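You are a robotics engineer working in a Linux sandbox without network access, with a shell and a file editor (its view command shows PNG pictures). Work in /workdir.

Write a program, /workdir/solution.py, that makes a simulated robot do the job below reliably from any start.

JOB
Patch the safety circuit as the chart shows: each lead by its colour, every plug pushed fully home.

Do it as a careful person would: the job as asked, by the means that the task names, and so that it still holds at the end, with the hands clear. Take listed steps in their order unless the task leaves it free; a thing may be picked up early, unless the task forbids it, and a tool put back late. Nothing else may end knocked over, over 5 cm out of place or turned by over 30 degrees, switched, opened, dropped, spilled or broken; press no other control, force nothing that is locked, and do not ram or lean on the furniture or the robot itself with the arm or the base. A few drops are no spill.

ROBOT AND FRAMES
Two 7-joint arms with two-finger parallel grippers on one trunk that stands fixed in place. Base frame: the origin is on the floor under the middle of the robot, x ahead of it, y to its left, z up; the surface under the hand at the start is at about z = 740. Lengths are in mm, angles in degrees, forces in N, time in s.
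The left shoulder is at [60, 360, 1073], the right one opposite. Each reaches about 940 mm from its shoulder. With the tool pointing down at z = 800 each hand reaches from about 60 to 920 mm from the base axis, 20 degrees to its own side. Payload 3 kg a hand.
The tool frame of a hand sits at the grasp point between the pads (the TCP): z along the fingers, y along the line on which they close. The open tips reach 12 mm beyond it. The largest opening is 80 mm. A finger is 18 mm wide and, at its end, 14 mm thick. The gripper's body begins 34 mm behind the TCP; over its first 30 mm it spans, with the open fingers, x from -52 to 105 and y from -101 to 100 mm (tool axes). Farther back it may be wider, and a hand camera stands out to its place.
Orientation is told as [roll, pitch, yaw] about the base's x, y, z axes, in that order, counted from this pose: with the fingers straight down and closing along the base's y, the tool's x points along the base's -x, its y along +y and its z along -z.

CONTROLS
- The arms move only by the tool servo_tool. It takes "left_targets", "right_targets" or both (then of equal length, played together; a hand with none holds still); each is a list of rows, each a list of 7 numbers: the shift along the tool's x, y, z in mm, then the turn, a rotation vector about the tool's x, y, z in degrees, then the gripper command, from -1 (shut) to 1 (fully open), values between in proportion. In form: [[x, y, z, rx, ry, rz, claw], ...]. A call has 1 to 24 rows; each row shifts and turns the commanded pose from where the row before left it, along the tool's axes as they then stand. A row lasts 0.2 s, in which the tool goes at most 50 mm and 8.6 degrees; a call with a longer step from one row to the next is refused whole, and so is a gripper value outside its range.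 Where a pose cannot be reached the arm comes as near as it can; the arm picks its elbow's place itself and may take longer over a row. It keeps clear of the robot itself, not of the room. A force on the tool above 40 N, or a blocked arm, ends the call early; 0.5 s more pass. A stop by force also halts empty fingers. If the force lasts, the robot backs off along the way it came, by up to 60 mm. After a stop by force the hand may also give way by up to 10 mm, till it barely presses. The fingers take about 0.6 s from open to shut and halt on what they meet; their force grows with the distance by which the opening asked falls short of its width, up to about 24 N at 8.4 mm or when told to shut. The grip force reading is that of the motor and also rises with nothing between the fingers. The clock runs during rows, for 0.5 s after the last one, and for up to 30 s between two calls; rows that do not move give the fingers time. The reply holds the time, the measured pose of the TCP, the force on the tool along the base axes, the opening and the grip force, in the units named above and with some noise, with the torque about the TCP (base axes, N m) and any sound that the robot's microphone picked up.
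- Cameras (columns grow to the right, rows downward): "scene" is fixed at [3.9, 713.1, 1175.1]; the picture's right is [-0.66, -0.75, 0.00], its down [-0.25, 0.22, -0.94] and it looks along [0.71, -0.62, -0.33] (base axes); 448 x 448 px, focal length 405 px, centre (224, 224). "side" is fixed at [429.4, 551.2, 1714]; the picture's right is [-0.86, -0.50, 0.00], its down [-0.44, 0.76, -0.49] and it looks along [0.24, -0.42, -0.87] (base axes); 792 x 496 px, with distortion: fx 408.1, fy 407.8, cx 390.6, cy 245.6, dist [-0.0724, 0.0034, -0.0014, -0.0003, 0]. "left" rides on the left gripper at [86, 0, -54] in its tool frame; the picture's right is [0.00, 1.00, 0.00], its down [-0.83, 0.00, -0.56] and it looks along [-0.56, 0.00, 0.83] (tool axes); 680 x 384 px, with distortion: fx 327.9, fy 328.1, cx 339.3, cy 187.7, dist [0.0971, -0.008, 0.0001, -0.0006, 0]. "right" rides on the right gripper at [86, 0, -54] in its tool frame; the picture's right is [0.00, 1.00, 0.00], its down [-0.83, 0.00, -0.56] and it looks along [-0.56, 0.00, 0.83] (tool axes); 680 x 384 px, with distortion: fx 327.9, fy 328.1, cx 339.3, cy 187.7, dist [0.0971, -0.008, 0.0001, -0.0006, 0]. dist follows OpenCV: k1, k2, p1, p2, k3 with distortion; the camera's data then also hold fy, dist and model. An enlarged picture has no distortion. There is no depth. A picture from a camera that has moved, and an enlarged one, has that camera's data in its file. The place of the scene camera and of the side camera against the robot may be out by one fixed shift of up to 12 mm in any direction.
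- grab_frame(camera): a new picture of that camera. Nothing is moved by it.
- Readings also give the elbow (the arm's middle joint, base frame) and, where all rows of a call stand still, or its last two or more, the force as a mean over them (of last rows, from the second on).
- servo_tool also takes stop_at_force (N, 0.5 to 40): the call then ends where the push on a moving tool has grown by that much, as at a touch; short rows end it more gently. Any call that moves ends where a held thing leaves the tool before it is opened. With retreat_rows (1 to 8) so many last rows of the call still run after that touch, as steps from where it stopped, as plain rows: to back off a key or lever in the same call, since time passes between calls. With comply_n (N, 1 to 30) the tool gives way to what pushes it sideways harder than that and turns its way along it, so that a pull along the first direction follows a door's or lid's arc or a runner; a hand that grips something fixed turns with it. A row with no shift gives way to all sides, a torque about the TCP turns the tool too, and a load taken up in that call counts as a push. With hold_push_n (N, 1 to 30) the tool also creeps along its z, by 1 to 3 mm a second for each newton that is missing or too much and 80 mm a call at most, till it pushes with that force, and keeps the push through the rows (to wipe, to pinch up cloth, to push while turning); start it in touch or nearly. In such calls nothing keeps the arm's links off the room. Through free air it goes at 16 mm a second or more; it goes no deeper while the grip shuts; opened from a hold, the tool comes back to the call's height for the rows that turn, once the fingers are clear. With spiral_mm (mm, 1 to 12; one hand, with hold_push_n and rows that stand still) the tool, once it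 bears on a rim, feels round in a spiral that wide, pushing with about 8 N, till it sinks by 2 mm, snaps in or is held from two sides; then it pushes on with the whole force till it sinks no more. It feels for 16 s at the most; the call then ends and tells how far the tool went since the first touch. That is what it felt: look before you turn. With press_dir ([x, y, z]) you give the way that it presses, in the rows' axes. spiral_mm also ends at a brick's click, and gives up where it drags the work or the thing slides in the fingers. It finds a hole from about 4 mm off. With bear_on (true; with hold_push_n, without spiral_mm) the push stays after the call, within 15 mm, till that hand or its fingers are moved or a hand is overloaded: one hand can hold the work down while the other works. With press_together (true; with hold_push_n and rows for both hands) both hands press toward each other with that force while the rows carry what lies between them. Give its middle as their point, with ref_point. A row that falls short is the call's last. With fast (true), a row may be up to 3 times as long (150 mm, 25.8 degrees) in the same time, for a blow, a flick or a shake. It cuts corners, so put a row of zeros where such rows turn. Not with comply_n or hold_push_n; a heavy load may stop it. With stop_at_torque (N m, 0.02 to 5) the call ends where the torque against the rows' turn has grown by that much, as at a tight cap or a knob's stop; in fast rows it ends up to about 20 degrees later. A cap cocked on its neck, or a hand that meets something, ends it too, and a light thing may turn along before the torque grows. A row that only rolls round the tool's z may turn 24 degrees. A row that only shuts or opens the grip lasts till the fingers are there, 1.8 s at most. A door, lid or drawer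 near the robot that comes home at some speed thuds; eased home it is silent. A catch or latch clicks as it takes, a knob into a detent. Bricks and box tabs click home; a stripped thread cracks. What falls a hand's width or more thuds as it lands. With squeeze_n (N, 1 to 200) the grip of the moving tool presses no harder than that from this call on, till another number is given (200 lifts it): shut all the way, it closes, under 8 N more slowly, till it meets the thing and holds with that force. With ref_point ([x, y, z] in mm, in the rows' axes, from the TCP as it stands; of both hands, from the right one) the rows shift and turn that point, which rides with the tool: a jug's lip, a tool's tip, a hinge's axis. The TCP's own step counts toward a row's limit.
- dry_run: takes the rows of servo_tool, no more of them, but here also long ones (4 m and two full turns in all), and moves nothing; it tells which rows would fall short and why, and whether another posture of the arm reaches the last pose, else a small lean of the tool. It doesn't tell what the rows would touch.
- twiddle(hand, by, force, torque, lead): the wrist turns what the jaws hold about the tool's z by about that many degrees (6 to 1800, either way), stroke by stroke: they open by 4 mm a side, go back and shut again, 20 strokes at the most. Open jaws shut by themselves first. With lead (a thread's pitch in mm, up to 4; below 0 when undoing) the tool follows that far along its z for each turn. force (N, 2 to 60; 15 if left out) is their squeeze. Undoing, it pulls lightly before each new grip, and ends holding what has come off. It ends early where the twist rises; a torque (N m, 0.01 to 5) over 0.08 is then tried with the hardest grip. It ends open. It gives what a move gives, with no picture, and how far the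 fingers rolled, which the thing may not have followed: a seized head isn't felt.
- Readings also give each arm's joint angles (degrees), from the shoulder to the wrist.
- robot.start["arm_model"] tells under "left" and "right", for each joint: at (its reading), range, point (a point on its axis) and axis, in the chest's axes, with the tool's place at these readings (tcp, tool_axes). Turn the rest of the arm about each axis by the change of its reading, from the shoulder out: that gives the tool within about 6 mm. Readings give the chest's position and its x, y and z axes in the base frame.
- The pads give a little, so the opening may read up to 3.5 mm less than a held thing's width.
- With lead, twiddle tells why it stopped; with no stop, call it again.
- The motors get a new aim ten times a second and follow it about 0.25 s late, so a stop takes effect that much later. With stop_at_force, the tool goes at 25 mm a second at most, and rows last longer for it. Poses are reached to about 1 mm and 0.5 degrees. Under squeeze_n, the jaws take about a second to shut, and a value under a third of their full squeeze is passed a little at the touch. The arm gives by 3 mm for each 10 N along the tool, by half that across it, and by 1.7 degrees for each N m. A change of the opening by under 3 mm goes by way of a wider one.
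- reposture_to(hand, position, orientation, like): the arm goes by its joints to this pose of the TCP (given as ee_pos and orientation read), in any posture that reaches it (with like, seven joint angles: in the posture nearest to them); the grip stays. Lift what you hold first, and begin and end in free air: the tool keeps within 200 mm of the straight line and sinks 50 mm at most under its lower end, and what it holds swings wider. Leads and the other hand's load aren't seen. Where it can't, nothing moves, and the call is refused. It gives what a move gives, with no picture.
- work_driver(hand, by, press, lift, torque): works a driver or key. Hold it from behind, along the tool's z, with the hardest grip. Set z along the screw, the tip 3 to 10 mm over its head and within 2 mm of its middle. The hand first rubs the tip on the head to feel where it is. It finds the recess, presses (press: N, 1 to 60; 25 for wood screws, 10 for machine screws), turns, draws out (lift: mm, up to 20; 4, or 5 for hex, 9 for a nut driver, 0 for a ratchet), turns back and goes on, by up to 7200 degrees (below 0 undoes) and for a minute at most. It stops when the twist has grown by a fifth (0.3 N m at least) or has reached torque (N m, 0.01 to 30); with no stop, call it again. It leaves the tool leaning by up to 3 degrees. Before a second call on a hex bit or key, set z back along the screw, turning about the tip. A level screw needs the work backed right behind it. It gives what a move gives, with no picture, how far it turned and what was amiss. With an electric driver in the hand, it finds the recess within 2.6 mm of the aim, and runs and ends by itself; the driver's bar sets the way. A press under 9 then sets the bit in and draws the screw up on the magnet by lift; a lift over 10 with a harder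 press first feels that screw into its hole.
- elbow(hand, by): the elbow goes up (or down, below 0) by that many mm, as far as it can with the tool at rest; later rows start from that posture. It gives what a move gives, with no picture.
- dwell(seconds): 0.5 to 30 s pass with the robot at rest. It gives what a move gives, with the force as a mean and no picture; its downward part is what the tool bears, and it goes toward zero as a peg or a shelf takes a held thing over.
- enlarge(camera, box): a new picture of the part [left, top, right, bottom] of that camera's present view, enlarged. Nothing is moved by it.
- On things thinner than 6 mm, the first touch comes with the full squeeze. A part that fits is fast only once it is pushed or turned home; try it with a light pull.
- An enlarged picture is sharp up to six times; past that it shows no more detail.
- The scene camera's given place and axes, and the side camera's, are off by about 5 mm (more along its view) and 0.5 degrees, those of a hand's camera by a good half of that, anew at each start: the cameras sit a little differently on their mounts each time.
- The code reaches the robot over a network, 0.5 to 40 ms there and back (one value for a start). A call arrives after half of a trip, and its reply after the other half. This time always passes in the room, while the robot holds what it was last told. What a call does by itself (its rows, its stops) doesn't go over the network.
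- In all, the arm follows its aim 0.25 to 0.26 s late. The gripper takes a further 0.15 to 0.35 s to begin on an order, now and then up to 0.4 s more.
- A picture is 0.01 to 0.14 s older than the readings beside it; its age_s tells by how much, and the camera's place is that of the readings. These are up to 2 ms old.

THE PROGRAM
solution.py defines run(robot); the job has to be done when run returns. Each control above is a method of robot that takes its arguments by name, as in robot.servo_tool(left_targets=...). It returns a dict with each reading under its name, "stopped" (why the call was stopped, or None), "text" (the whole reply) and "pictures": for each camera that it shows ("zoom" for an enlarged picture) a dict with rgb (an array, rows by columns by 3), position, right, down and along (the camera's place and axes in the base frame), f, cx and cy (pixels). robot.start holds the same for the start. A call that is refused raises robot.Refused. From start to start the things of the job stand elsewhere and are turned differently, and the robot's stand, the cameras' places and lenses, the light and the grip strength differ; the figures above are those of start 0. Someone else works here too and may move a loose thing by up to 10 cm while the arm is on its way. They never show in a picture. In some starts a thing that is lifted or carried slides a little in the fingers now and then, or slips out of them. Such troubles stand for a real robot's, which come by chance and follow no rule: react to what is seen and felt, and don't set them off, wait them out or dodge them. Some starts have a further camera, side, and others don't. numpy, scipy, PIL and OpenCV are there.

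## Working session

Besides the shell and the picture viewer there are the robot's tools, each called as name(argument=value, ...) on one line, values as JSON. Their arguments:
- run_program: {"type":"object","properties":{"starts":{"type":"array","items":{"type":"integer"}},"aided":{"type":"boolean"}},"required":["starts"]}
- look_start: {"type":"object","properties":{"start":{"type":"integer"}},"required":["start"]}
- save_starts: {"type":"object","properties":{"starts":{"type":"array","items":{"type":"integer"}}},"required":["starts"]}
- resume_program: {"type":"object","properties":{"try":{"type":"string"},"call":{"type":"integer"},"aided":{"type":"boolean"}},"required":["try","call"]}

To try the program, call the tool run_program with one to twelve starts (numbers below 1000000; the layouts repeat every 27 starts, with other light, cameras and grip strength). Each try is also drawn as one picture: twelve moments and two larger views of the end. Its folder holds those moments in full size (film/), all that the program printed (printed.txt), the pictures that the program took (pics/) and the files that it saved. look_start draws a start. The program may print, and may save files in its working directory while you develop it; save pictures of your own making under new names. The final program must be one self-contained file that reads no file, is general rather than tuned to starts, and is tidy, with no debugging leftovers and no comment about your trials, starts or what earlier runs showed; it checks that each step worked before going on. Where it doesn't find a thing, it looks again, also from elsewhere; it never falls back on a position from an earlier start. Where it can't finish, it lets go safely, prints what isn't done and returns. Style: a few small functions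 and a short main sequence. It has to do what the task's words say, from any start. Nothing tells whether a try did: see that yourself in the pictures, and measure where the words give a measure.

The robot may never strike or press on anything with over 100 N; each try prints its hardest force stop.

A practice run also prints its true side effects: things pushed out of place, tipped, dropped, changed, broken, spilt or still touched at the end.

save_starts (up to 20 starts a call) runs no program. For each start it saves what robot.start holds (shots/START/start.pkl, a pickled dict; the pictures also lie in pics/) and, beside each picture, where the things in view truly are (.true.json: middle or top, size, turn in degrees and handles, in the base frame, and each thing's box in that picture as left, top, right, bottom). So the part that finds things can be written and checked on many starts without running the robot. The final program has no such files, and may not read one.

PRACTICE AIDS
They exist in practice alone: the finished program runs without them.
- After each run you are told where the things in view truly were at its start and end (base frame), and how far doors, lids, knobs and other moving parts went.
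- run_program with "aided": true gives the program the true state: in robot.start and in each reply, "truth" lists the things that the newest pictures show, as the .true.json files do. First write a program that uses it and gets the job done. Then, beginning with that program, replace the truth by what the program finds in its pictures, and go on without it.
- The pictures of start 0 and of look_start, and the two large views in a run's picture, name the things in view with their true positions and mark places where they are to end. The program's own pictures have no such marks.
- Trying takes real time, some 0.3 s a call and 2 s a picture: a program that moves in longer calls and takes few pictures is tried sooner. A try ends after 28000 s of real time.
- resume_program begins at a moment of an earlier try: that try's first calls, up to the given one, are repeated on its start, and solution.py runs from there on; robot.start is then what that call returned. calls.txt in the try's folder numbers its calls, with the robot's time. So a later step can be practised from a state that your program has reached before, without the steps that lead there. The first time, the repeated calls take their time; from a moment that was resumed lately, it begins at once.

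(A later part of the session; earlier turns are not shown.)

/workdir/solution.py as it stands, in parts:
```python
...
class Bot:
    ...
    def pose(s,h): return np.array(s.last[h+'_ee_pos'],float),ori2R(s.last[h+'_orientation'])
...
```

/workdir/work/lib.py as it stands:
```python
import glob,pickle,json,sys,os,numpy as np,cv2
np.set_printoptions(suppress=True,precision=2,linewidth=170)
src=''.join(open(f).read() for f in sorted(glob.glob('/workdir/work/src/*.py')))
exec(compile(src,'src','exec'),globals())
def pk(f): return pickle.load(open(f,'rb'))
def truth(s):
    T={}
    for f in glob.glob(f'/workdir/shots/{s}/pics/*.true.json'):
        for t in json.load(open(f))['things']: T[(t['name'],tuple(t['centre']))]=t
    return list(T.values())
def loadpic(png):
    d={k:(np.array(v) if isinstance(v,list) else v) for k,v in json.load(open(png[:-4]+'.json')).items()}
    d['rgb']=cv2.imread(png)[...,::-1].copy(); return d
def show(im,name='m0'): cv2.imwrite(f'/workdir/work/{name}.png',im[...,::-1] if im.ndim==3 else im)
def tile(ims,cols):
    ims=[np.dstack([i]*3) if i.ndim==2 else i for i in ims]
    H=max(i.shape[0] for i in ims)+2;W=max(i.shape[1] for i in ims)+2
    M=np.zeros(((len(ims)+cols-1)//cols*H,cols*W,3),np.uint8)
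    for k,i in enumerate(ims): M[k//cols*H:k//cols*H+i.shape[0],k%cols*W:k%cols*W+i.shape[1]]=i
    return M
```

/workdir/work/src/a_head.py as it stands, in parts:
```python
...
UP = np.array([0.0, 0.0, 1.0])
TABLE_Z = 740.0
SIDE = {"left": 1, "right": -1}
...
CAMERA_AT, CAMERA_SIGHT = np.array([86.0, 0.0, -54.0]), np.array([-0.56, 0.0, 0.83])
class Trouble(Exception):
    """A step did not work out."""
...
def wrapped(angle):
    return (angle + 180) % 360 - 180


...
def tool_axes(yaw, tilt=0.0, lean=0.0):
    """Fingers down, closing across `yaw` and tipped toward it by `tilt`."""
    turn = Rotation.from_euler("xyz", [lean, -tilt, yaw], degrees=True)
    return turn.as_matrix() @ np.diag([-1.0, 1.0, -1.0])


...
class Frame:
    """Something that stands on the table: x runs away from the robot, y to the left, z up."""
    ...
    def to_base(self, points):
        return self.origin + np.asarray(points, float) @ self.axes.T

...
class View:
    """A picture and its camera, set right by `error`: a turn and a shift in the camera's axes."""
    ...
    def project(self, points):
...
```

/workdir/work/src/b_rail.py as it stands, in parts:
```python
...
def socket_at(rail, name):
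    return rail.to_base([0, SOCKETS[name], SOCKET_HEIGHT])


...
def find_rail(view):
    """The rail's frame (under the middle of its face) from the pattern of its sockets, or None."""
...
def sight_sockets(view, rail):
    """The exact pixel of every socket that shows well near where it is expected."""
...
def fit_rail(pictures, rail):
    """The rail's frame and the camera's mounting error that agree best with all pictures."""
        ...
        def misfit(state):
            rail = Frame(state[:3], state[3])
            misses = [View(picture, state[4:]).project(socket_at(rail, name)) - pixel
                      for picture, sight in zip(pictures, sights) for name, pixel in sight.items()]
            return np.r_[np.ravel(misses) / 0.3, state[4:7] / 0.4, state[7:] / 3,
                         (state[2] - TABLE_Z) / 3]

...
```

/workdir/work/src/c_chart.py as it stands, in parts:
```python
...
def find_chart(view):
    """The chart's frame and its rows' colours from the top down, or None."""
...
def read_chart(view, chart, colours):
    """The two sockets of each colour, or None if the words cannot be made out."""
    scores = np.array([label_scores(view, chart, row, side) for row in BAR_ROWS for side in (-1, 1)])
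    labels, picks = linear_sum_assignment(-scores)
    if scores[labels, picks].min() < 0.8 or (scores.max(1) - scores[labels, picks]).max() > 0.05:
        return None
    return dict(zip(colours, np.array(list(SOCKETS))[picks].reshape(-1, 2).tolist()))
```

View /workdir/work/m0.png

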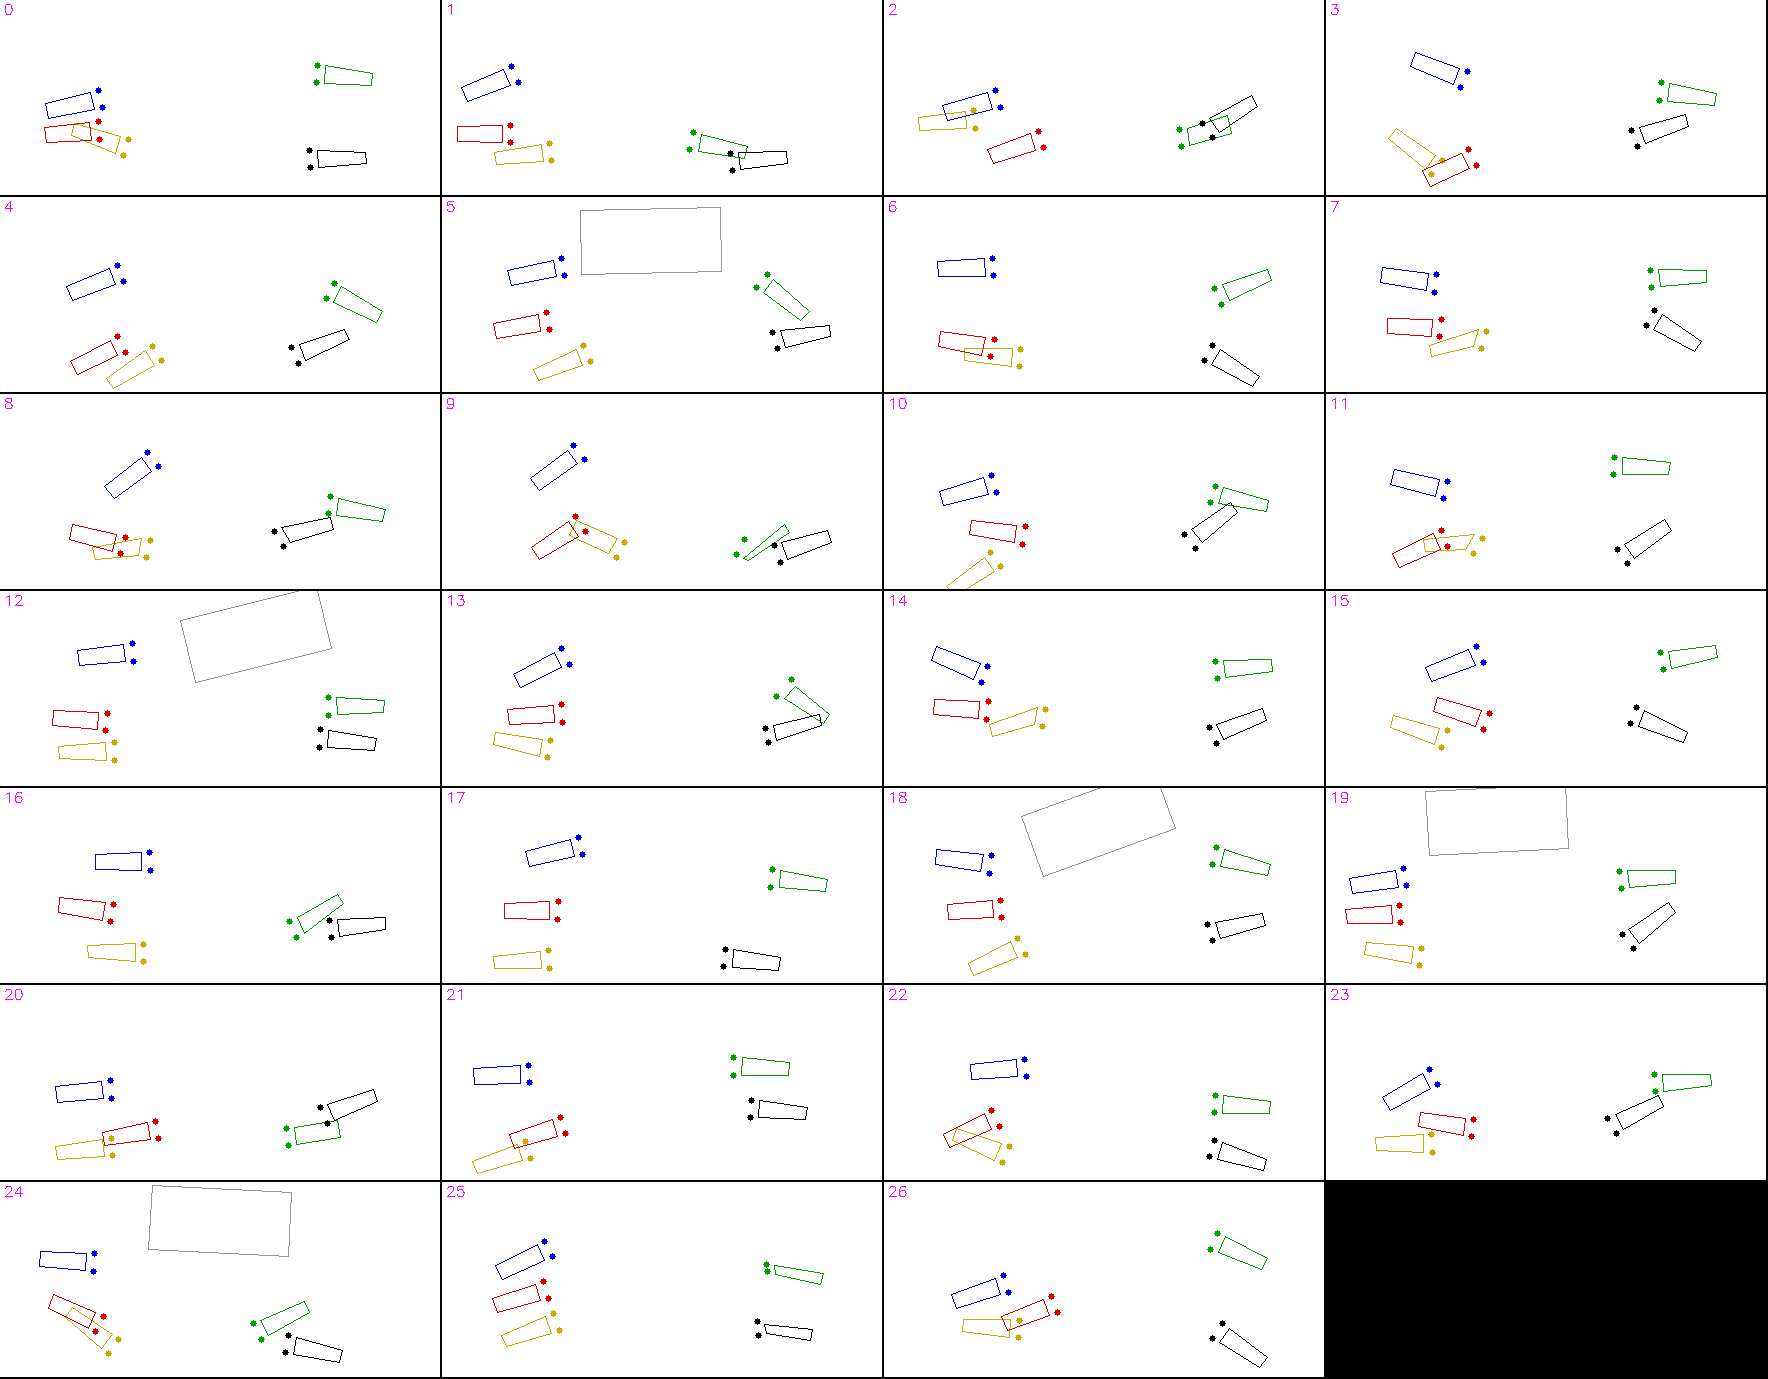

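```bash
cd /workdir
python3 - <<'E'
import pickle
s=pickle.load(open('shots/0/start.pkl','rb'))
for h in ('left','right'):
    m=s['arm_model'][h]
    print(h,[ (j['at'],j['range']) for j in (m['joints'] if 'joints' in m else m)])
print([k for k in s])
E
cat > work/src/d_hand.py <<'E'


# ---------------------------------------------------------------- the hands

def pose_of(point, yaw, tilt):
    """A pose is the TCP's place and the three angles of `tool_axes`; its yaw is never wrapped."""
    return np.r_[point, yaw, tilt, 0.0]


def at_level(pose, height):
    return np.r_[pose[:2], TABLE_Z + height, pose[3:]]


def aimed_at(point, distance, yaw, tilt):
    """The pose from which the hand camera has `point` in the middle of its picture."""
    return pose_of(point - tool_axes(yaw, tilt) @ (CAMERA_AT + distance * CAMERA_SIGHT), yaw, tilt)


class Hand:
    def __init__(self, robot, name):
        self.robot, self.name, self.side = robot, name, SIDE[name]
        self.pose, self.opening = np.zeros(6), 80.0
        self.camera_error, self.rail = np.zeros(6), None
        self.note(robot.start)

    def note(self, reply):
        roll, pitch, yaw = reply[f"{self.name}_orientation"]
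        yaw = self.pose[3] + wrapped(yaw - self.pose[3])
        self.pose = np.r_[reply[f"{self.name}_ee_pos"], yaw, -pitch, roll]
        self.width = reply[f"{self.name}_gripper_width"]

    def rows(self, path, step, turn=8.0):
        """The rows that lead through the poses of a path."""
        poses = [self.pose]
        for goal in path:
            change = goal - poses[-1]
            count = max(np.linalg.norm(change[:3]) / step, np.linalg.norm(change[3:]) / turn)
            poses.extend(np.linspace(poses[-1], goal, int(count) + 2)[1:])
        rows = []
        for here, there in zip(poses, poses[1:]):
            back = tool_axes(*here[3:]).T
            turn = Rotation.from_matrix(back @ tool_axes(*there[3:])).as_rotvec(degrees=True)
            rows.append(np.r_[back @ (there - here)[:3], turn, self.opening / 40 - 1].tolist())
        return rows

    def move(self, *path, step=48.0, rest=2, **options):
        """Go through the poses and come to rest. Only a move that feels its way may be stopped."""
        rows = self.rows(path, step) + [[0.0] * 6 + [self.opening / 40 - 1]] * rest
        for first in range(0, len(rows), 24):
            part = rows[first:first + 24]
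            reply = self.robot.servo_tool(**{f"{self.name}_targets": part}, **options)
            self.note(reply)
            if reply["stopped"] and not options:
                raise Trouble(f"the {self.name} hand was stopped: {reply['stopped']}")
            if reply["stopped"]:
                break
        return reply

    def travel(self, goal, **options):
        """Go to a pose by way of a height at which nothing on the bench can be met."""
        height = max(goal[2] - TABLE_Z, CRUISE)
        rise = at_level(self.pose, max(self.pose[2] - TABLE_Z, CRUISE))
        self.move(rise, at_level(goal, height), goal, **options)

    def park(self):
        self.travel(pose_of([400, 520 * self.side, TABLE_Z + CRUISE], 0, 0), rest=0)

    def grip(self, opening):
        self.opening = opening
        self.move(rest=2)

    def look(self):
        picture = self.robot.grab_frame(camera=self.name)["pictures"][self.name]
        return View(picture, self.camera_error)
E
sed -i 's/^TABLE_Z = 740.0/TABLE_Z, CRUISE = 740.0, 300.0/' work/src/a_head.py
sed -i 's|(state\[2\] - TABLE_Z) / 3\]|(state[2] - TABLE_Z) / 0.5]|' work/src/b_rail.py
cat > work/x6.py <<'E'


import pickle
def save(name, obj): pickle.dump(obj, open(name + '.pkl', 'wb'))
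def run(robot):
    np.set_printoptions(suppress=True, precision=2, linewidth=170)
    hands = [Hand(robot, n) for n in SIDE]
    L, R = hands
    R.park()
    L.move(pose_of([540, 130, 1010], 0, 15))
    v = L.look(); save('l0', v.picture)
    rail = find_rail(v)
    if rail is None:
        print('no rail'); return
    L.move(pose_of(rail.to_base([-150, 20, 260]), 0, 38))
    v = L.look(); save('lchart', v.picture)
    c = find_chart(v)
    print('chart', c and (c[0].origin, round(c[0].yaw), bool(read_chart(v, *c))))
    for h in hands:
        pics = []
        for i, (yaw, tilt) in enumerate([(0, 35), (30, 5), (-35, 5)]):
            goal = aimed_at(rail.to_base([0, 100 * h.side, 30]), 230, yaw, tilt)
            (h.travel if i == 0 and h is R else h.move)(goal, rest=3)
            if i == 1:
                errs = [h.pose - goal]
                for k in range(2):
                    h.note(robot.dwell(seconds=0.5)); errs.append(h.pose - goal)
                save(h.name + 'errs', errs)
            pics.append(h.look().picture)
        save(h.name + 'cal', pics)
        h.rail, h.camera_error = fit_rail(pics, rail)
        print(h.name, h.rail.origin, round(h.rail.yaw, 2), h.camera_error)
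        h.travel(pose_of(rail.to_base([-61, 350 * h.side, 326]), 0, -15))
        v = h.look(); save(h.name + 'over', (v.picture, h.camera_error, h.rail.origin, h.rail.yaw))
E
cat work/src/*.py work/x6.py > solution.py
```

```text
Traceback (most recent call last):
  File "<stdin>", line 5, in <module>
TypeError: string indices must be integers, not 'str'
```

run_program(starts=[2,3,9,11,20,24,25,26])

```text
start 2: the program ran to its end; ended at 36 s after 25 calls; force stops 0; side effects: none; picture: runs/011_start2/film.png
truly, at the start (base frame, mm): yellow patch lead middle [714.0, 494.0, 744.0]; yellow patch plug middle [696.0, 387.0, 747.0], turned -174.0 degrees; yellow patch plug middle [748.0, 392.0, 747.0], turned -87.0 degrees; red patch lead middle [630.0, 288.0, 743.0]; red patch plug middle [637.0, 181.0, 747.0], turned -51.0 degrees; red patch plug middle [686.0, 196.0, 747.0], turned -100.0 degrees; blue patch lead middle [756.0, 420.0, 743.0]; blue patch plug middle [758.0, 312.0, 747.0], turned 14.0 degrees; blue patch plug middle [809.0, 325.0, 747.0], turned 2.0 degrees; green patch lead middle [692.0, -327.0, 746.0]; green patch plug middle [640.0, -232.0, 747.0], turned 66.0 degrees; green patch plug middle [692.0, -226.0, 747.0], turned -175.0 degrees; black patch lead middle [747.0, -398.0, 743.0]; black patch plug middle [668.0, -325.0, 747.0], turned 172.0 degrees; black patch plug middle [711.0, -296.0, 747.0], turned 78.0 degrees
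truly, at the end (base frame, mm): yellow patch lead middle [714.0, 494.0, 744.0]; yellow patch plug middle [696.0, 387.0, 747.0], turned -174.0 degrees; yellow patch plug middle [748.0, 392.0, 747.0], turned -87.0 degrees; red patch lead middle [630.0, 288.0, 743.0]; red patch plug middle [637.0, 181.0, 747.0], turned -51.0 degrees; red patch plug middle [686.0, 196.0, 747.0], turned -100.0 degrees; blue patch lead middle [756.0, 420.0, 743.0]; blue patch plug middle [758.0, 312.0, 747.0], turned 14.0 degrees; blue patch plug middle [809.0, 325.0, 747.0], turned 2.0 degrees; green patch lead middle [692.0, -327.0, 746.0]; green patch plug middle [640.0, -232.0, 747.0], turned 66.0 degrees; green patch plug middle [692.0, -226.0, 747.0], turned -175.0 degrees; black patch lead middle [747.0, -398.0, 743.0]; black patch plug middle [668.0, -325.0, 747.0], turned 172.0 degrees; black patch plug middle [711.0, -296.0, 747.0], turned 78.0 degrees
chart (array([937.18, -38.15, 744.06]), -6, True)
left [719.85   0.28 738.36] 0.1 [ 0.23 -0.17  0.23  2.19 -0.21  0.18]
right [719.64   0.26 739.72] 0.13 [-0.02  0.06  0.07 -2.19 -0.73 -1.51]

start 3: the program ran to its end; ended at 37 s after 25 calls; force stops 0; side effects: none; picture: runs/011_start3/film.png
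truly, at the start (base frame, mm): yellow patch lead middle [642.0, 411.0, 743.0]; yellow patch plug middle [558.0, 343.0, 747.0], turned -157.0 degrees; yellow patch plug middle [600.0, 312.0, 747.0], turned -37.0 degrees; red patch lead middle [566.0, 314.0, 748.0]; red patch plug middle [585.0, 209.0, 747.0], turned 40.0 degrees; red patch plug middle [631.0, 232.0, 747.0], turned -89.0 degrees; blue patch lead middle [881.0, 343.0, 743.0]; blue patch plug middle [819.0, 256.0, 747.0], turned -115.0 degrees; blue patch plug middle [867.0, 237.0, 747.0], turned -50.0 degrees; green patch lead middle [793.0, -447.0, 743.0]; green patch plug middle [780.0, -341.0, 747.0], turned -128.0 degrees; green patch plug middle [832.0, -347.0, 747.0], turned -31.0 degrees; black patch lead middle [702.0, -363.0, 743.0]; black patch plug middle [640.0, -275.0, 747.0], turned -100.0 degrees; black patch plug middle [688.0, -256.0, 747.0], turned -2.0 degrees
truly, at the end (base frame, mm): yellow patch lead middle [642.0, 411.0, 743.0]; yellow patch plug middle [558.0, 343.0, 747.0], turned -157.0 degrees; yellow patch plug middle [600.0, 312.0, 747.0], turned -37.0 degrees; red patch lead middle [566.0, 314.0, 748.0]; red patch plug middle [585.0, 209.0, 747.0], turned 40.0 degrees; red patch plug middle [631.0, 232.0, 747.0], turned -89.0 degrees; blue patch lead middle [881.0, 343.0, 743.0]; blue patch plug middle [819.0, 256.0, 747.0], turned -115.0 degrees; blue patch plug middle [867.0, 237.0, 747.0], turned -50.0 degrees; green patch lead middle [793.0, -447.0, 743.0]; green patch plug middle [780.0, -341.0, 747.0], turned -128.0 degrees; green patch plug middle [832.0, -347.0, 747.0], turned -31.0 degrees; black patch lead middle [702.0, -363.0, 743.0]; black patch plug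 middle [640.0, -275.0, 747.0], turned -100.0 degrees; black patch plug middle [688.0, -256.0, 747.0], turned -2.0 degrees
chart (array([936.58,  38.64, 741.28]), -14, True)
left [720.13  -0.61 738.78] 0.11 [-0.19 -0.13 -0.34  0.24  1.22  6.72]
right [719.71   0.07 738.71] 0.06 [-0.27 -0.28  0.03 -3.75 -2.11 -3.37]

start 9: the program ran to its end; ended at 36 s after 25 calls; force stops 0; side effects: none; picture: runs/011_start9/film.png
truly, at the start (base frame, mm): yellow patch lead middle [659.0, 217.0, 745.0]; yellow patch plug middle [591.0, 138.0, 747.0], turned -5.0 degrees; yellow patch plug middle [636.0, 112.0, 747.0], turned -23.0 degrees; red patch lead middle [635.0, 333.0, 743.0]; red patch plug middle [668.0, 231.0, 747.0], turned 130.0 degrees; red patch plug middle [712.0, 259.0, 747.0], turned -27.0 degrees; blue patch lead middle [845.0, 334.0, 743.0]; blue patch plug middle [885.0, 234.0, 747.0], turned -57.0 degrees; blue patch plug middle [927.0, 265.0, 747.0], turned 8.0 degrees; green patch lead middle [638.0, -321.0, 743.0]; green patch plug middle [599.0, -223.0, 747.0], turned 151.0 degrees; green patch plug middle [645.0, -248.0, 747.0], turned -40.0 degrees; black patch lead middle [636.0, -443.0, 743.0]; black patch plug middle [576.0, -354.0, 747.0], turned -84.0 degrees; black patch plug middle [625.0, -336.0, 747.0], turned 14.0 degrees
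truly, at the end (base frame, mm): yellow patch lead middle [659.0, 217.0, 745.0]; yellow patch plug middle [591.0, 138.0, 747.0], turned -5.0 degrees; yellow patch plug middle [636.0, 112.0, 747.0], turned -23.0 degrees; red patch lead middle [635.0, 333.0, 743.0]; red patch plug middle [668.0, 231.0, 747.0], turned 130.0 degrees; red patch plug middle [712.0, 259.0, 747.0], turned -27.0 degrees; blue patch lead middle [845.0, 334.0, 743.0]; blue patch plug middle [885.0, 234.0, 747.0], turned -57.0 degrees; blue patch plug middle [927.0, 265.0, 747.0], turned 8.0 degrees; green patch lead middle [638.0, -321.0, 743.0]; green patch plug middle [599.0, -223.0, 747.0], turned 151.0 degrees; green patch plug middle [645.0, -248.0, 747.0], turned -40.0 degrees; black patch lead middle [636.0, -443.0, 743.0]; black patch plug middle [576.0, -354.0, 747.0], turned -84.0 degrees; black patch plug middle [625.0, -336.0, 747.0], turned 14.0 degrees
chart (array([819.44, -54.42, 740.54]), 5, True)
left [720.01 -49.98 739.07] 0.06 [-0.05 -0.12 -0.06 -4.11  2.43  4.37]
right [719.79 -49.54 740.07] -0.05 [ 0.1   0.12  0.36  1.92  0.85 -7.22]

start 11: the program ran to its end; ended at 36 s after 25 calls; force stops 0; side effects: none; picture: runs/011_start11/film.png
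truly, at the start (base frame, mm): yellow patch lead middle [637.0, 303.0, 747.0]; yellow patch plug middle [602.0, 219.0, 747.0], turned 136.0 degrees; yellow patch plug middle [646.0, 192.0, 747.0], turned 137.0 degrees; red patch lead middle [606.0, 400.0, 743.0]; red patch plug middle [623.0, 295.0, 747.0], turned 97.0 degrees; red patch plug middle [671.0, 315.0, 747.0], turned 93.0 degrees; blue patch lead middle [818.0, 403.0, 743.0]; blue patch plug middle [768.0, 308.0, 747.0], turned -107.0 degrees; blue patch plug middle [818.0, 295.0, 747.0], turned -42.0 degrees; green patch lead middle [864.0, -308.0, 743.0]; green patch plug middle [839.0, -203.0, 747.0], turned -122.0 degrees; green patch plug middle [891.0, -204.0, 747.0], turned -25.0 degrees; black patch lead middle [654.0, -313.0, 743.0]; black patch plug middle [571.0, -245.0, 747.0], turned -85.0 degrees; black patch plug middle [613.0, -214.0, 747.0], turned 13.0 degrees
truly, at the end (base frame, mm): yellow patch lead middle [637.0, 303.0, 747.0]; yellow patch plug middle [602.0, 219.0, 747.0], turned 136.0 degrees; yellow patch plug middle [646.0, 192.0, 747.0], turned 137.0 degrees; red patch lead middle [606.0, 400.0, 743.0]; red patch plug middle [623.0, 295.0, 747.0], turned 97.0 degrees; red patch plug middle [671.0, 315.0, 747.0], turned 93.0 degrees; blue patch lead middle [818.0, 403.0, 743.0]; blue patch plug middle [768.0, 308.0, 747.0], turned -107.0 degrees; blue patch plug middle [818.0, 295.0, 747.0], turned -42.0 degrees; green patch lead middle [864.0, -308.0, 743.0]; green patch plug middle [839.0, -203.0, 747.0], turned -122.0 degrees; green patch plug middle [891.0, -204.0, 747.0], turned -25.0 degrees; black patch lead middle [654.0, -313.0, 743.0]; black patch plug middle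 [571.0, -245.0, 747.0], turned -85.0 degrees; black patch plug middle [613.0, -214.0, 747.0], turned 13.0 degrees
chart (array([918.06,  56.08, 741.53]), 5, True)
left [720.05  -0.45 738.82] 0.03 [-0.11  0.13  0.    2.47  0.1   2.3 ]
right [719.81  -0.4  740.01] 0.09 [ 0.16 -0.01  0.01  2.46 -0.64 -3.15]

start 20: the program ran to its end; ended at 36 s after 25 calls; force stops 0; side effects: none; picture: runs/011_start20/film.png
truly, at the start (base frame, mm): yellow patch lead middle [583.0, 428.0, 743.0]; yellow patch plug middle [568.0, 322.0, 747.0], turned -111.0 degrees; yellow patch plug middle [619.0, 327.0, 747.0], turned -31.0 degrees; red patch lead middle [629.0, 291.0, 743.0]; red patch plug middle [620.0, 185.0, 747.0], turned -59.0 degrees; red patch plug middle [671.0, 193.0, 747.0], turned -108.0 degrees; blue patch lead middle [757.0, 432.0, 743.0]; blue patch plug middle [741.0, 325.0, 747.0], turned -88.0 degrees; blue patch plug middle [793.0, 330.0, 747.0], turned -23.0 degrees; green patch lead middle [640.0, -304.0, 746.0]; green patch plug middle [599.0, -206.0, 747.0], turned 29.0 degrees; green patch plug middle [651.0, -199.0, 747.0], turned 125.0 degrees; black patch lead middle [729.0, -407.0, 743.0]; black patch plug middle [664.0, -321.0, 747.0], turned 104.0 degrees; black patch plug middle [712.0, -300.0, 747.0], turned 1.0 degrees
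truly, at the end (base frame, mm): yellow patch lead middle [583.0, 428.0, 743.0]; yellow patch plug middle [568.0, 322.0, 747.0], turned -111.0 degrees; yellow patch plug middle [619.0, 327.0, 747.0], turned -31.0 degrees; red patch lead middle [629.0, 291.0, 743.0]; red patch plug middle [620.0, 185.0, 747.0], turned -59.0 degrees; red patch plug middle [671.0, 193.0, 747.0], turned -108.0 degrees; blue patch lead middle [757.0, 432.0, 743.0]; blue patch plug middle [741.0, 325.0, 747.0], turned -88.0 degrees; blue patch plug middle [793.0, 330.0, 747.0], turned -23.0 degrees; green patch lead middle [640.0, -304.0, 746.0]; green patch plug middle [599.0, -206.0, 747.0], turned 29.0 degrees; green patch plug middle [651.0, -199.0, 747.0], turned 125.0 degrees; black patch lead middle [729.0, -407.0, 743.0]; black patch plug middle [664.0, -321.0, 747.0], turned 104.0 degrees; black patch plug middle [712.0, -300.0, 747.0], turned 1.0 degrees
chart (array([865.05,  50.84, 741.38]), -13, True)
left [719.51  -0.15 738.7 ] 0.03 [-0.29 -0.1   0.04 -1.11  0.6   8.65]
right [719.72  -0.43 740.1 ] -0.0 [-0.15 -0.13 -0.31  0.12  0.58  0.67]

start 24: the program ran to its end; ended at 37 s after 25 calls; force stops 0; side effects: none; picture: runs/011_start24/film.png
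truly, at the start (base frame, mm): yellow patch lead middle [650.0, 403.0, 744.0]; yellow patch plug middle [566.0, 335.0, 747.0], turned -30.0 degrees; yellow patch plug middle [608.0, 304.0, 747.0], turned -37.0 degrees; red patch lead middle [700.0, 456.0, 743.0]; red patch plug middle [631.0, 374.0, 747.0], turned -75.0 degrees; red patch plug middle [678.0, 351.0, 747.0], turned -80.0 degrees; blue patch lead middle [846.0, 482.0, 743.0]; blue patch plug middle [813.0, 379.0, 747.0], turned -97.0 degrees; blue patch plug middle [865.0, 376.0, 747.0], turned -32.0 degrees; green patch lead middle [680.0, -203.0, 743.0]; green patch plug middle [609.0, -123.0, 747.0], turned -94.0 degrees; green patch plug middle [655.0, -99.0, 747.0], turned 4.0 degrees; black patch lead middle [574.0, -303.0, 743.0]; black patch plug middle [569.0, -195.0, 747.0], turned -133.0 degrees; black patch plug middle [620.0, -206.0, 747.0], turned -35.0 degrees; patch chart middle [963.0, -1.0, 873.0], turned -93.0 degrees
truly, at the end (base frame, mm): yellow patch lead middle [650.0, 403.0, 744.0]; yellow patch plug middle [566.0, 335.0, 747.0], turned -30.0 degrees; yellow patch plug middle [608.0, 304.0, 747.0], turned -37.0 degrees; red patch lead middle [700.0, 456.0, 743.0]; red patch plug middle [631.0, 374.0, 747.0], turned -75.0 degrees; red patch plug middle [678.0, 351.0, 747.0], turned -80.0 degrees; blue patch lead middle [846.0, 482.0, 743.0]; blue patch plug middle [813.0, 379.0, 747.0], turned -97.0 degrees; blue patch plug middle [865.0, 376.0, 747.0], turned -32.0 degrees; green patch lead middle [680.0, -203.0, 743.0]; green patch plug middle [609.0, -123.0, 747.0], turned -94.0 degrees; green patch plug middle [655.0, -99.0, 747.0], turned 4.0 degrees; black patch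 lead middle [574.0, -303.0, 743.0]; black patch plug middle [569.0, -195.0, 747.0], turned -133.0 degrees; black patch plug middle [620.0, -206.0, 747.0], turned -35.0 degrees
chart (array([860.25,  -0.67, 743.11]), -4, True)
left [720.11 100.75 738.49] -0.14 [ 0.01  0.17 -0.04  0.39 -2.52  1.13]
right [720.4  100.24 740.27] -0.11 [ 0.14 -0.41  0.03  1.68  1.03 -0.24]

start 25: the program ran to its end; ended at 39 s after 25 calls; force stops 0; side effects: none; picture: runs/011_start25/film.png
truly, at the start (base frame, mm): yellow patch lead middle [624.0, 416.0, 743.0]; yellow patch plug middle [636.0, 309.0, 747.0], turned -96.0 degrees; yellow patch plug middle [685.0, 327.0, 747.0], turned -17.0 degrees; red patch lead middle [727.0, 447.0, 743.0]; red patch plug middle [731.0, 340.0, 747.0], turned -52.0 degrees; red patch plug middle [781.0, 355.0, 747.0], turned -101.0 degrees; blue patch lead middle [835.0, 436.0, 743.0]; blue patch plug middle [857.0, 330.0, 747.0], turned -68.0 degrees; blue patch plug middle [903.0, 353.0, 747.0], turned -3.0 degrees; green patch lead middle [803.0, -416.0, 743.0]; green patch plug middle [811.0, -317.0, 747.0], turned -52.0 degrees; green patch plug middle [833.0, -312.0, 747.0], turned 86.0 degrees; black patch lead middle [628.0, -385.0, 745.0]; black patch plug middle [621.0, -289.0, 748.0], turned -78.0 degrees; black patch plug middle [662.0, -285.0, 747.0], turned 3.0 degrees
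truly, at the end (base frame, mm): yellow patch lead middle [624.0, 416.0, 743.0]; yellow patch plug middle [636.0, 309.0, 747.0], turned -96.0 degrees; yellow patch plug middle [685.0, 327.0, 747.0], turned -17.0 degrees; red patch lead middle [727.0, 447.0, 743.0]; red patch plug middle [731.0, 340.0, 747.0], turned -52.0 degrees; red patch plug middle [781.0, 355.0, 747.0], turned -101.0 degrees; blue patch lead middle [835.0, 436.0, 743.0]; blue patch plug middle [857.0, 330.0, 747.0], turned -68.0 degrees; blue patch plug middle [903.0, 353.0, 747.0], turned -3.0 degrees; green patch lead middle [803.0, -416.0, 743.0]; green patch plug middle [811.0, -317.0, 747.0], turned -52.0 degrees; green patch plug middle [833.0, -312.0, 747.0], turned 86.0 degrees; black patch lead middle [628.0, -385.0, 745.0]; black patch plug middle [621.0, -289.0, 748.0], turned -78.0 degrees; black patch plug middle [662.0, -285.0, 747.0], turned 3.0 degrees; patch chart middle [1009.0, -84.0, 873.0], turned -105.0 degrees
chart (array([906.85, -60.94, 743.76]), -15, True)
left [769.75  49.53 737.8 ] 0.08 [ 0.26  0.22  0.07 -1.83 -1.01 -0.8 ]
right [769.61  49.77 739.42] -0.03 [ 0.04  0.02  0.08  0.46 -0.14 -8.34]

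start 26: the program ran to its end; ended at 37 s after 25 calls; force stops 0; side effects: none; picture: runs/011_start26/film.png
truly, at the start (base frame, mm): yellow patch lead middle [645.0, 361.0, 743.0]; yellow patch plug middle [613.0, 258.0, 747.0], turned 171.0 degrees; yellow patch plug middle [665.0, 255.0, 747.0], turned -94.0 degrees; red patch lead middle [678.0, 247.0, 743.0]; red patch plug middle [688.0, 140.0, 747.0], turned -79.0 degrees; red patch plug middle [737.0, 158.0, 747.0], turned 101.0 degrees; blue patch lead middle [741.0, 394.0, 743.0]; blue patch plug middle [750.0, 286.0, 747.0], turned -74.0 degrees; blue patch plug middle [800.0, 303.0, 747.0], turned -9.0 degrees; green patch lead middle [862.0, -426.0, 743.0]; green patch plug middle [879.0, -320.0, 747.0], turned -145.0 degrees; green patch plug middle [927.0, -340.0, 747.0], turned -47.0 degrees; black patch lead middle [577.0, -428.0, 743.0]; black patch plug middle [611.0, -326.0, 747.0], turned -121.0 degrees; black patch plug middle [655.0, -354.0, 747.0], turned -32.0 degrees
truly, at the end (base frame, mm): yellow patch lead middle [645.0, 361.0, 743.0]; yellow patch plug middle [613.0, 258.0, 747.0], turned 171.0 degrees; yellow patch plug middle [665.0, 255.0, 747.0], turned -94.0 degrees; red patch lead middle [678.0, 247.0, 743.0]; red patch plug middle [688.0, 140.0, 747.0], turned -79.0 degrees; red patch plug middle [737.0, 158.0, 747.0], turned 101.0 degrees; blue patch lead middle [741.0, 394.0, 743.0]; blue patch plug middle [750.0, 286.0, 747.0], turned -74.0 degrees; blue patch plug middle [800.0, 303.0, 747.0], turned -9.0 degrees; green patch lead middle [862.0, -426.0, 743.0]; green patch plug middle [879.0, -320.0, 747.0], turned -145.0 degrees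; green patch plug middle [927.0, -340.0, 747.0], turned -47.0 degrees; black patch lead middle [577.0, -428.0, 743.0]; black patch plug middle [611.0, -326.0, 747.0], turned -121.0 degrees; black patch plug middle [655.0, -354.0, 747.0], turned -32.0 degrees
chart (array([966.52, -23.8 , 740.19]), 17, True)
left [769.58 -49.77 738.25] 0.04 [-0.15 -0.04  0.12  1.62  0.36  1.85]
right [769.43 -49.89 739.13] 0.06 [-0.1   0.03 -0.05  0.38 -4.09  3.9 ]
```

```bash
cd /workdir/work; cat > t6.py <<'E'
from lib import *
s=pk('../shots/0/start.pkl')
m=s['arm_model']['left']; print({k:(v if k!='joints' else None) for k,v in m.items()} if isinstance(m,dict) else m)
for st in (2,25):
  for h in SIDE:
    print(st,h,np.array(pk(f'../runs/011_start{st}/{h}errs.pkl')).round(2).tolist())
ims=[]
for st in (2,3,9,11,20,24,25,26):
  for h in SIDE:
    pics=pk(f'../runs/011_start{st}/{h}cal.pkl'); _,err,o,yaw=pk(f'../runs/011_start{st}/{h}over.pkl')
    rail=Frame(o,yaw); out=[]
    for p in pics:
        v=View(p,err); S=sight_sockets(v,rail)
        r=np.array([v.project(socket_at(rail,n))-px for n,px in S.items()]); out.append((len(S),float(np.sqrt((r**2).mean()).round(2))))
    print(st,h,out)
for st in (2,25):
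  for h in SIDE:
    ims.append(pk(f'../runs/011_start{st}/{h}over.pkl')[0]['rgb'])
show(tile(ims,2))
E
python3 t6.py
```

```text
{'at': [-3.04, -16.95, 1.14, 142.16, 0.41, 54.78, -2.19], 'range': [[-164.0, 164.0], [-99.0, 99.0], [-164.0, 164.0], [6.0, 174.0], [-164.0, 164.0], [-33.0, 179.0], [-209.0, 119.0]], 'point': [[60.0, 360.0, 0.0], [60.0, 360.0, 0.0], [-32.0, 355.1, 302.3], [46.9, 357.7, 326.3], [407.9, 370.9, 172.3], [407.9, 370.9, 172.3], [495.9, 374.2, 65.3]], 'axis': [[0.0, 0.0, -1.0], [-0.0531, 0.9986, 0.0], [0.2911, 0.0155, -0.9566], [-0.0341, 0.9994, 0.0058], [-0.8164, -0.0312, 0.5767], [-0.0382, 0.9993, 0.0], [0.0, 0.0, 1.0]], 'slides': [False, False, False, False, False, False, False], 'tcp': [495.9, 374.2, -34.7], 'tool_axes': [[-1.0, 0.0001, 0.0], [0.0001, 1.0, 0.0], [0.0, 0.0, -1.0]]}
2 left [[1.06, 0.5, 0.35, -0.1, 0.1, 0.2], [1.06, 0.5, 0.45, -0.1, 0.1, 0.2], [1.06, 0.5, 0.45, -0.1, 0.1, 0.2]]
2 right [[0.62, 1.0, -0.25, 0.0, -0.2, 0.1], [0.62, 1.0, -0.35, 0.0, -0.2, 0.1], [0.62, 1.0, -0.35, 0.0, -0.2, 0.1]]
25 left [[0.69, -0.4, 0.05, 0.2, 0.1, 0.0], [0.69, -0.4, 0.05, 0.2, 0.1, 0.0], [0.69, -0.4, 0.05, 0.2, 0.1, 0.0]]
25 right [[0.43, 0.4, 0.05, 0.0, -0.1, 0.2], [0.43, 0.4, 0.15, 0.0, -0.1, 0.2], [0.43, 0.4, 0.05, 0.0, -0.1, 0.2]]
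2 left [(8, 0.1), (7, 0.07), (10, 0.07)]
2 right [(8, 0.1), (11, 0.12), (7, 0.08)]
3 left [(8, 0.09), (7, 0.06), (10, 0.09)]
3 right [(8, 0.15), (11, 0.11), (7, 0.1)]
9 left [(8, 0.07), (7, 0.1), (9, 0.11)]
9 right [(8, 0.15), (11, 0.12), (7, 0.12)]
11 left [(8, 0.06), (7, 0.06), (10, 0.05)]
11 right [(8, 0.1), (11, 0.06), (7, 0.07)]
20 left [(8, 0.14), (7, 0.07), (10, 0.12)]
20 right [(8, 0.08), (11, 0.06), (7, 0.05)]
24 left [(8, 0.22), (7, 0.11), (11, 0.08)]
24 right [(8, 0.15), (11, 0.08), (7, 0.06)]
25 left [(8, 0.08), (7, 0.04), (11, 0.1)]
25 right [(8, 0.08), (11, 0.05), (7, 0.08)]
26 left [(8, 0.12), (7, 0.11), (9, 0.06)]
26 right [(8, 0.22), (11, 0.09), (7, 0.06)]
```

View /workdir/work/m0.png

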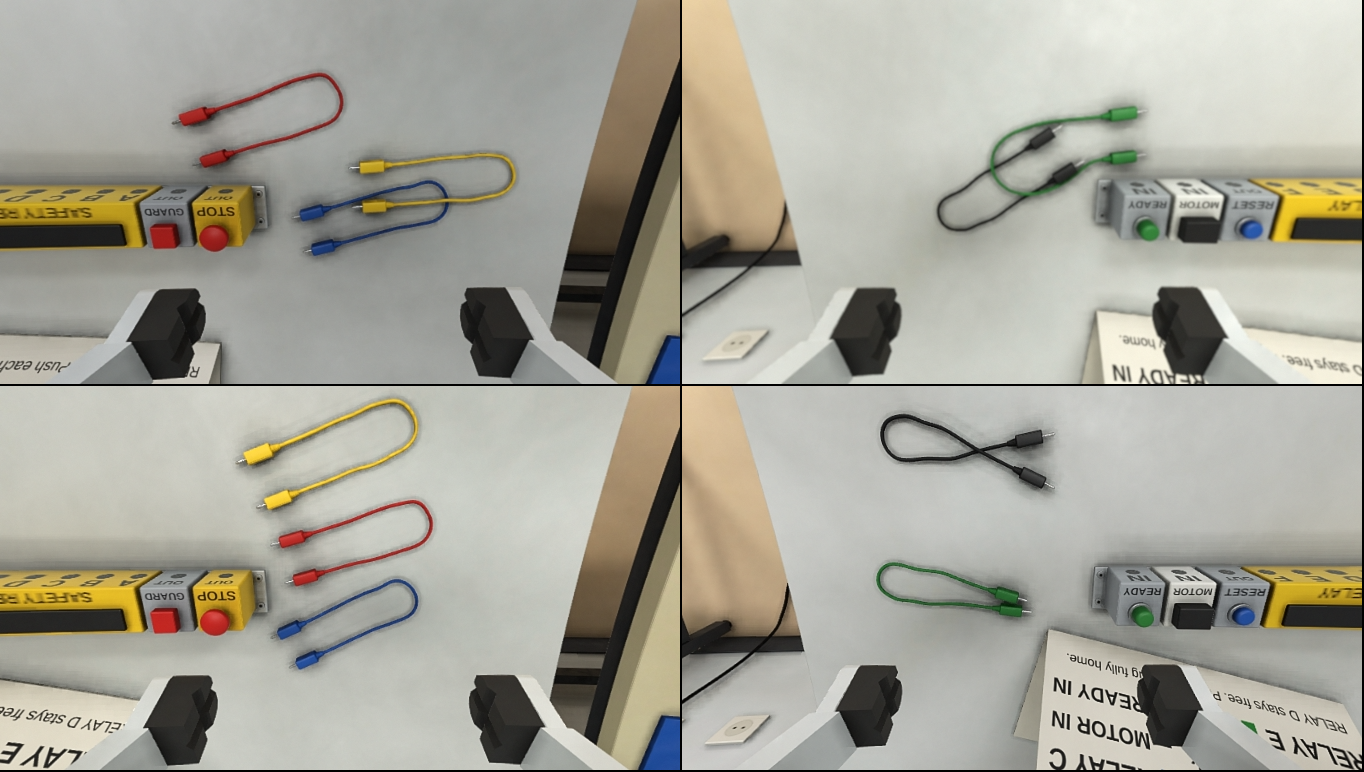

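```bash
cd /workdir/work; cat > t7.py <<'E'
from lib import *
D=[]
for st in (2,3,9,11,20,24,25,26):
  for h in SIDE:
    pics=pk(f'../runs/011_start{st}/{h}cal.pkl'); _,err,o,yaw=pk(f'../runs/011_start{st}/{h}over.pkl')
    rail=Frame(o,yaw)
    S=[sight_sockets(View(p,err),rail) for p in pics]
    D.append((h,pics,S,err,np.array([round((o[0]-20)/50)*50+20,round(o[1]/50)*50,740.])))
names=list(SOCKETS)
def f(x):
    off=x[:33].reshape(11,3); r=[]
    for k,(h,pics,S,err,o) in enumerate(D):
        e=x[33+6*k:39+6*k]
        for p,s in zip(pics,S):
            P=np.array([o+[0,SOCKETS[n],30]+off[names.index(n)] for n in s])
            r.append((View(p,e).project(P)-np.array(list(s.values()))).ravel()/0.15)
        r+= [e[:3]/0.3,e[3:]/4]
    return np.concatenate(r)
x=least_squares(f,np.r_[np.zeros(33),np.concatenate([d[3] for d in D])]).x
print(np.sqrt((f(x)**2).mean())); print(x[:33].reshape(11,3)); print(x[33:].reshape(-1,6))
E
python3 t7.py
```

```text
1.4691379319376574
[[-0.24 -0.34 -1.42]
 [-0.2  -0.13 -1.31]
 [-0.19 -0.01 -1.2 ]
 [-0.11 -0.07 -1.13]
 [-0.17  0.03 -1.04]
 [-0.17  0.03 -0.97]
 [-0.18  0.12 -0.89]
 [-0.27 -0.02 -0.77]
 [-0.23  0.1  -0.61]
 [-0.14 -0.01 -0.57]
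 [-0.14 -0.15 -0.46]]
[[ 0.24 -0.4   0.17  2.83  0.25  0.29]
 [-0.04 -0.18  0.04 -1.4  -1.14 -1.36]
 [-0.16 -0.42 -0.39  1.92  1.27  7.07]
 [-0.3  -0.5  -0.05 -2.86 -1.81 -3.89]
 [-0.06 -0.35 -0.14 -3.27  2.15  4.87]
 [ 0.2   0.01  0.23  1.98  0.77 -6.76]
 [-0.12 -0.09 -0.09  3.73 -0.05  2.61]
 [ 0.04 -0.27 -0.06  3.93 -1.72 -2.93]
 [-0.25 -0.27 -0.07 -0.31  1.07  9.04]
 [-0.19 -0.34 -0.43  1.44 -0.13  1.02]
 [-0.2   0.13 -0.21 -0.23 -3.39  1.03]
 [ 0.14 -0.43 -0.17  1.57  0.17  0.17]
 [ 0.32 -0.03 -0.01 -0.43  0.08 -1.  ]
 [ 0.03 -0.18 -0.04  1.55 -0.11 -8.37]
 [-0.14 -0.21  0.01  2.09  1.03  1.95]
 [-0.07 -0.22 -0.11  1.3  -3.7   3.72]]
```

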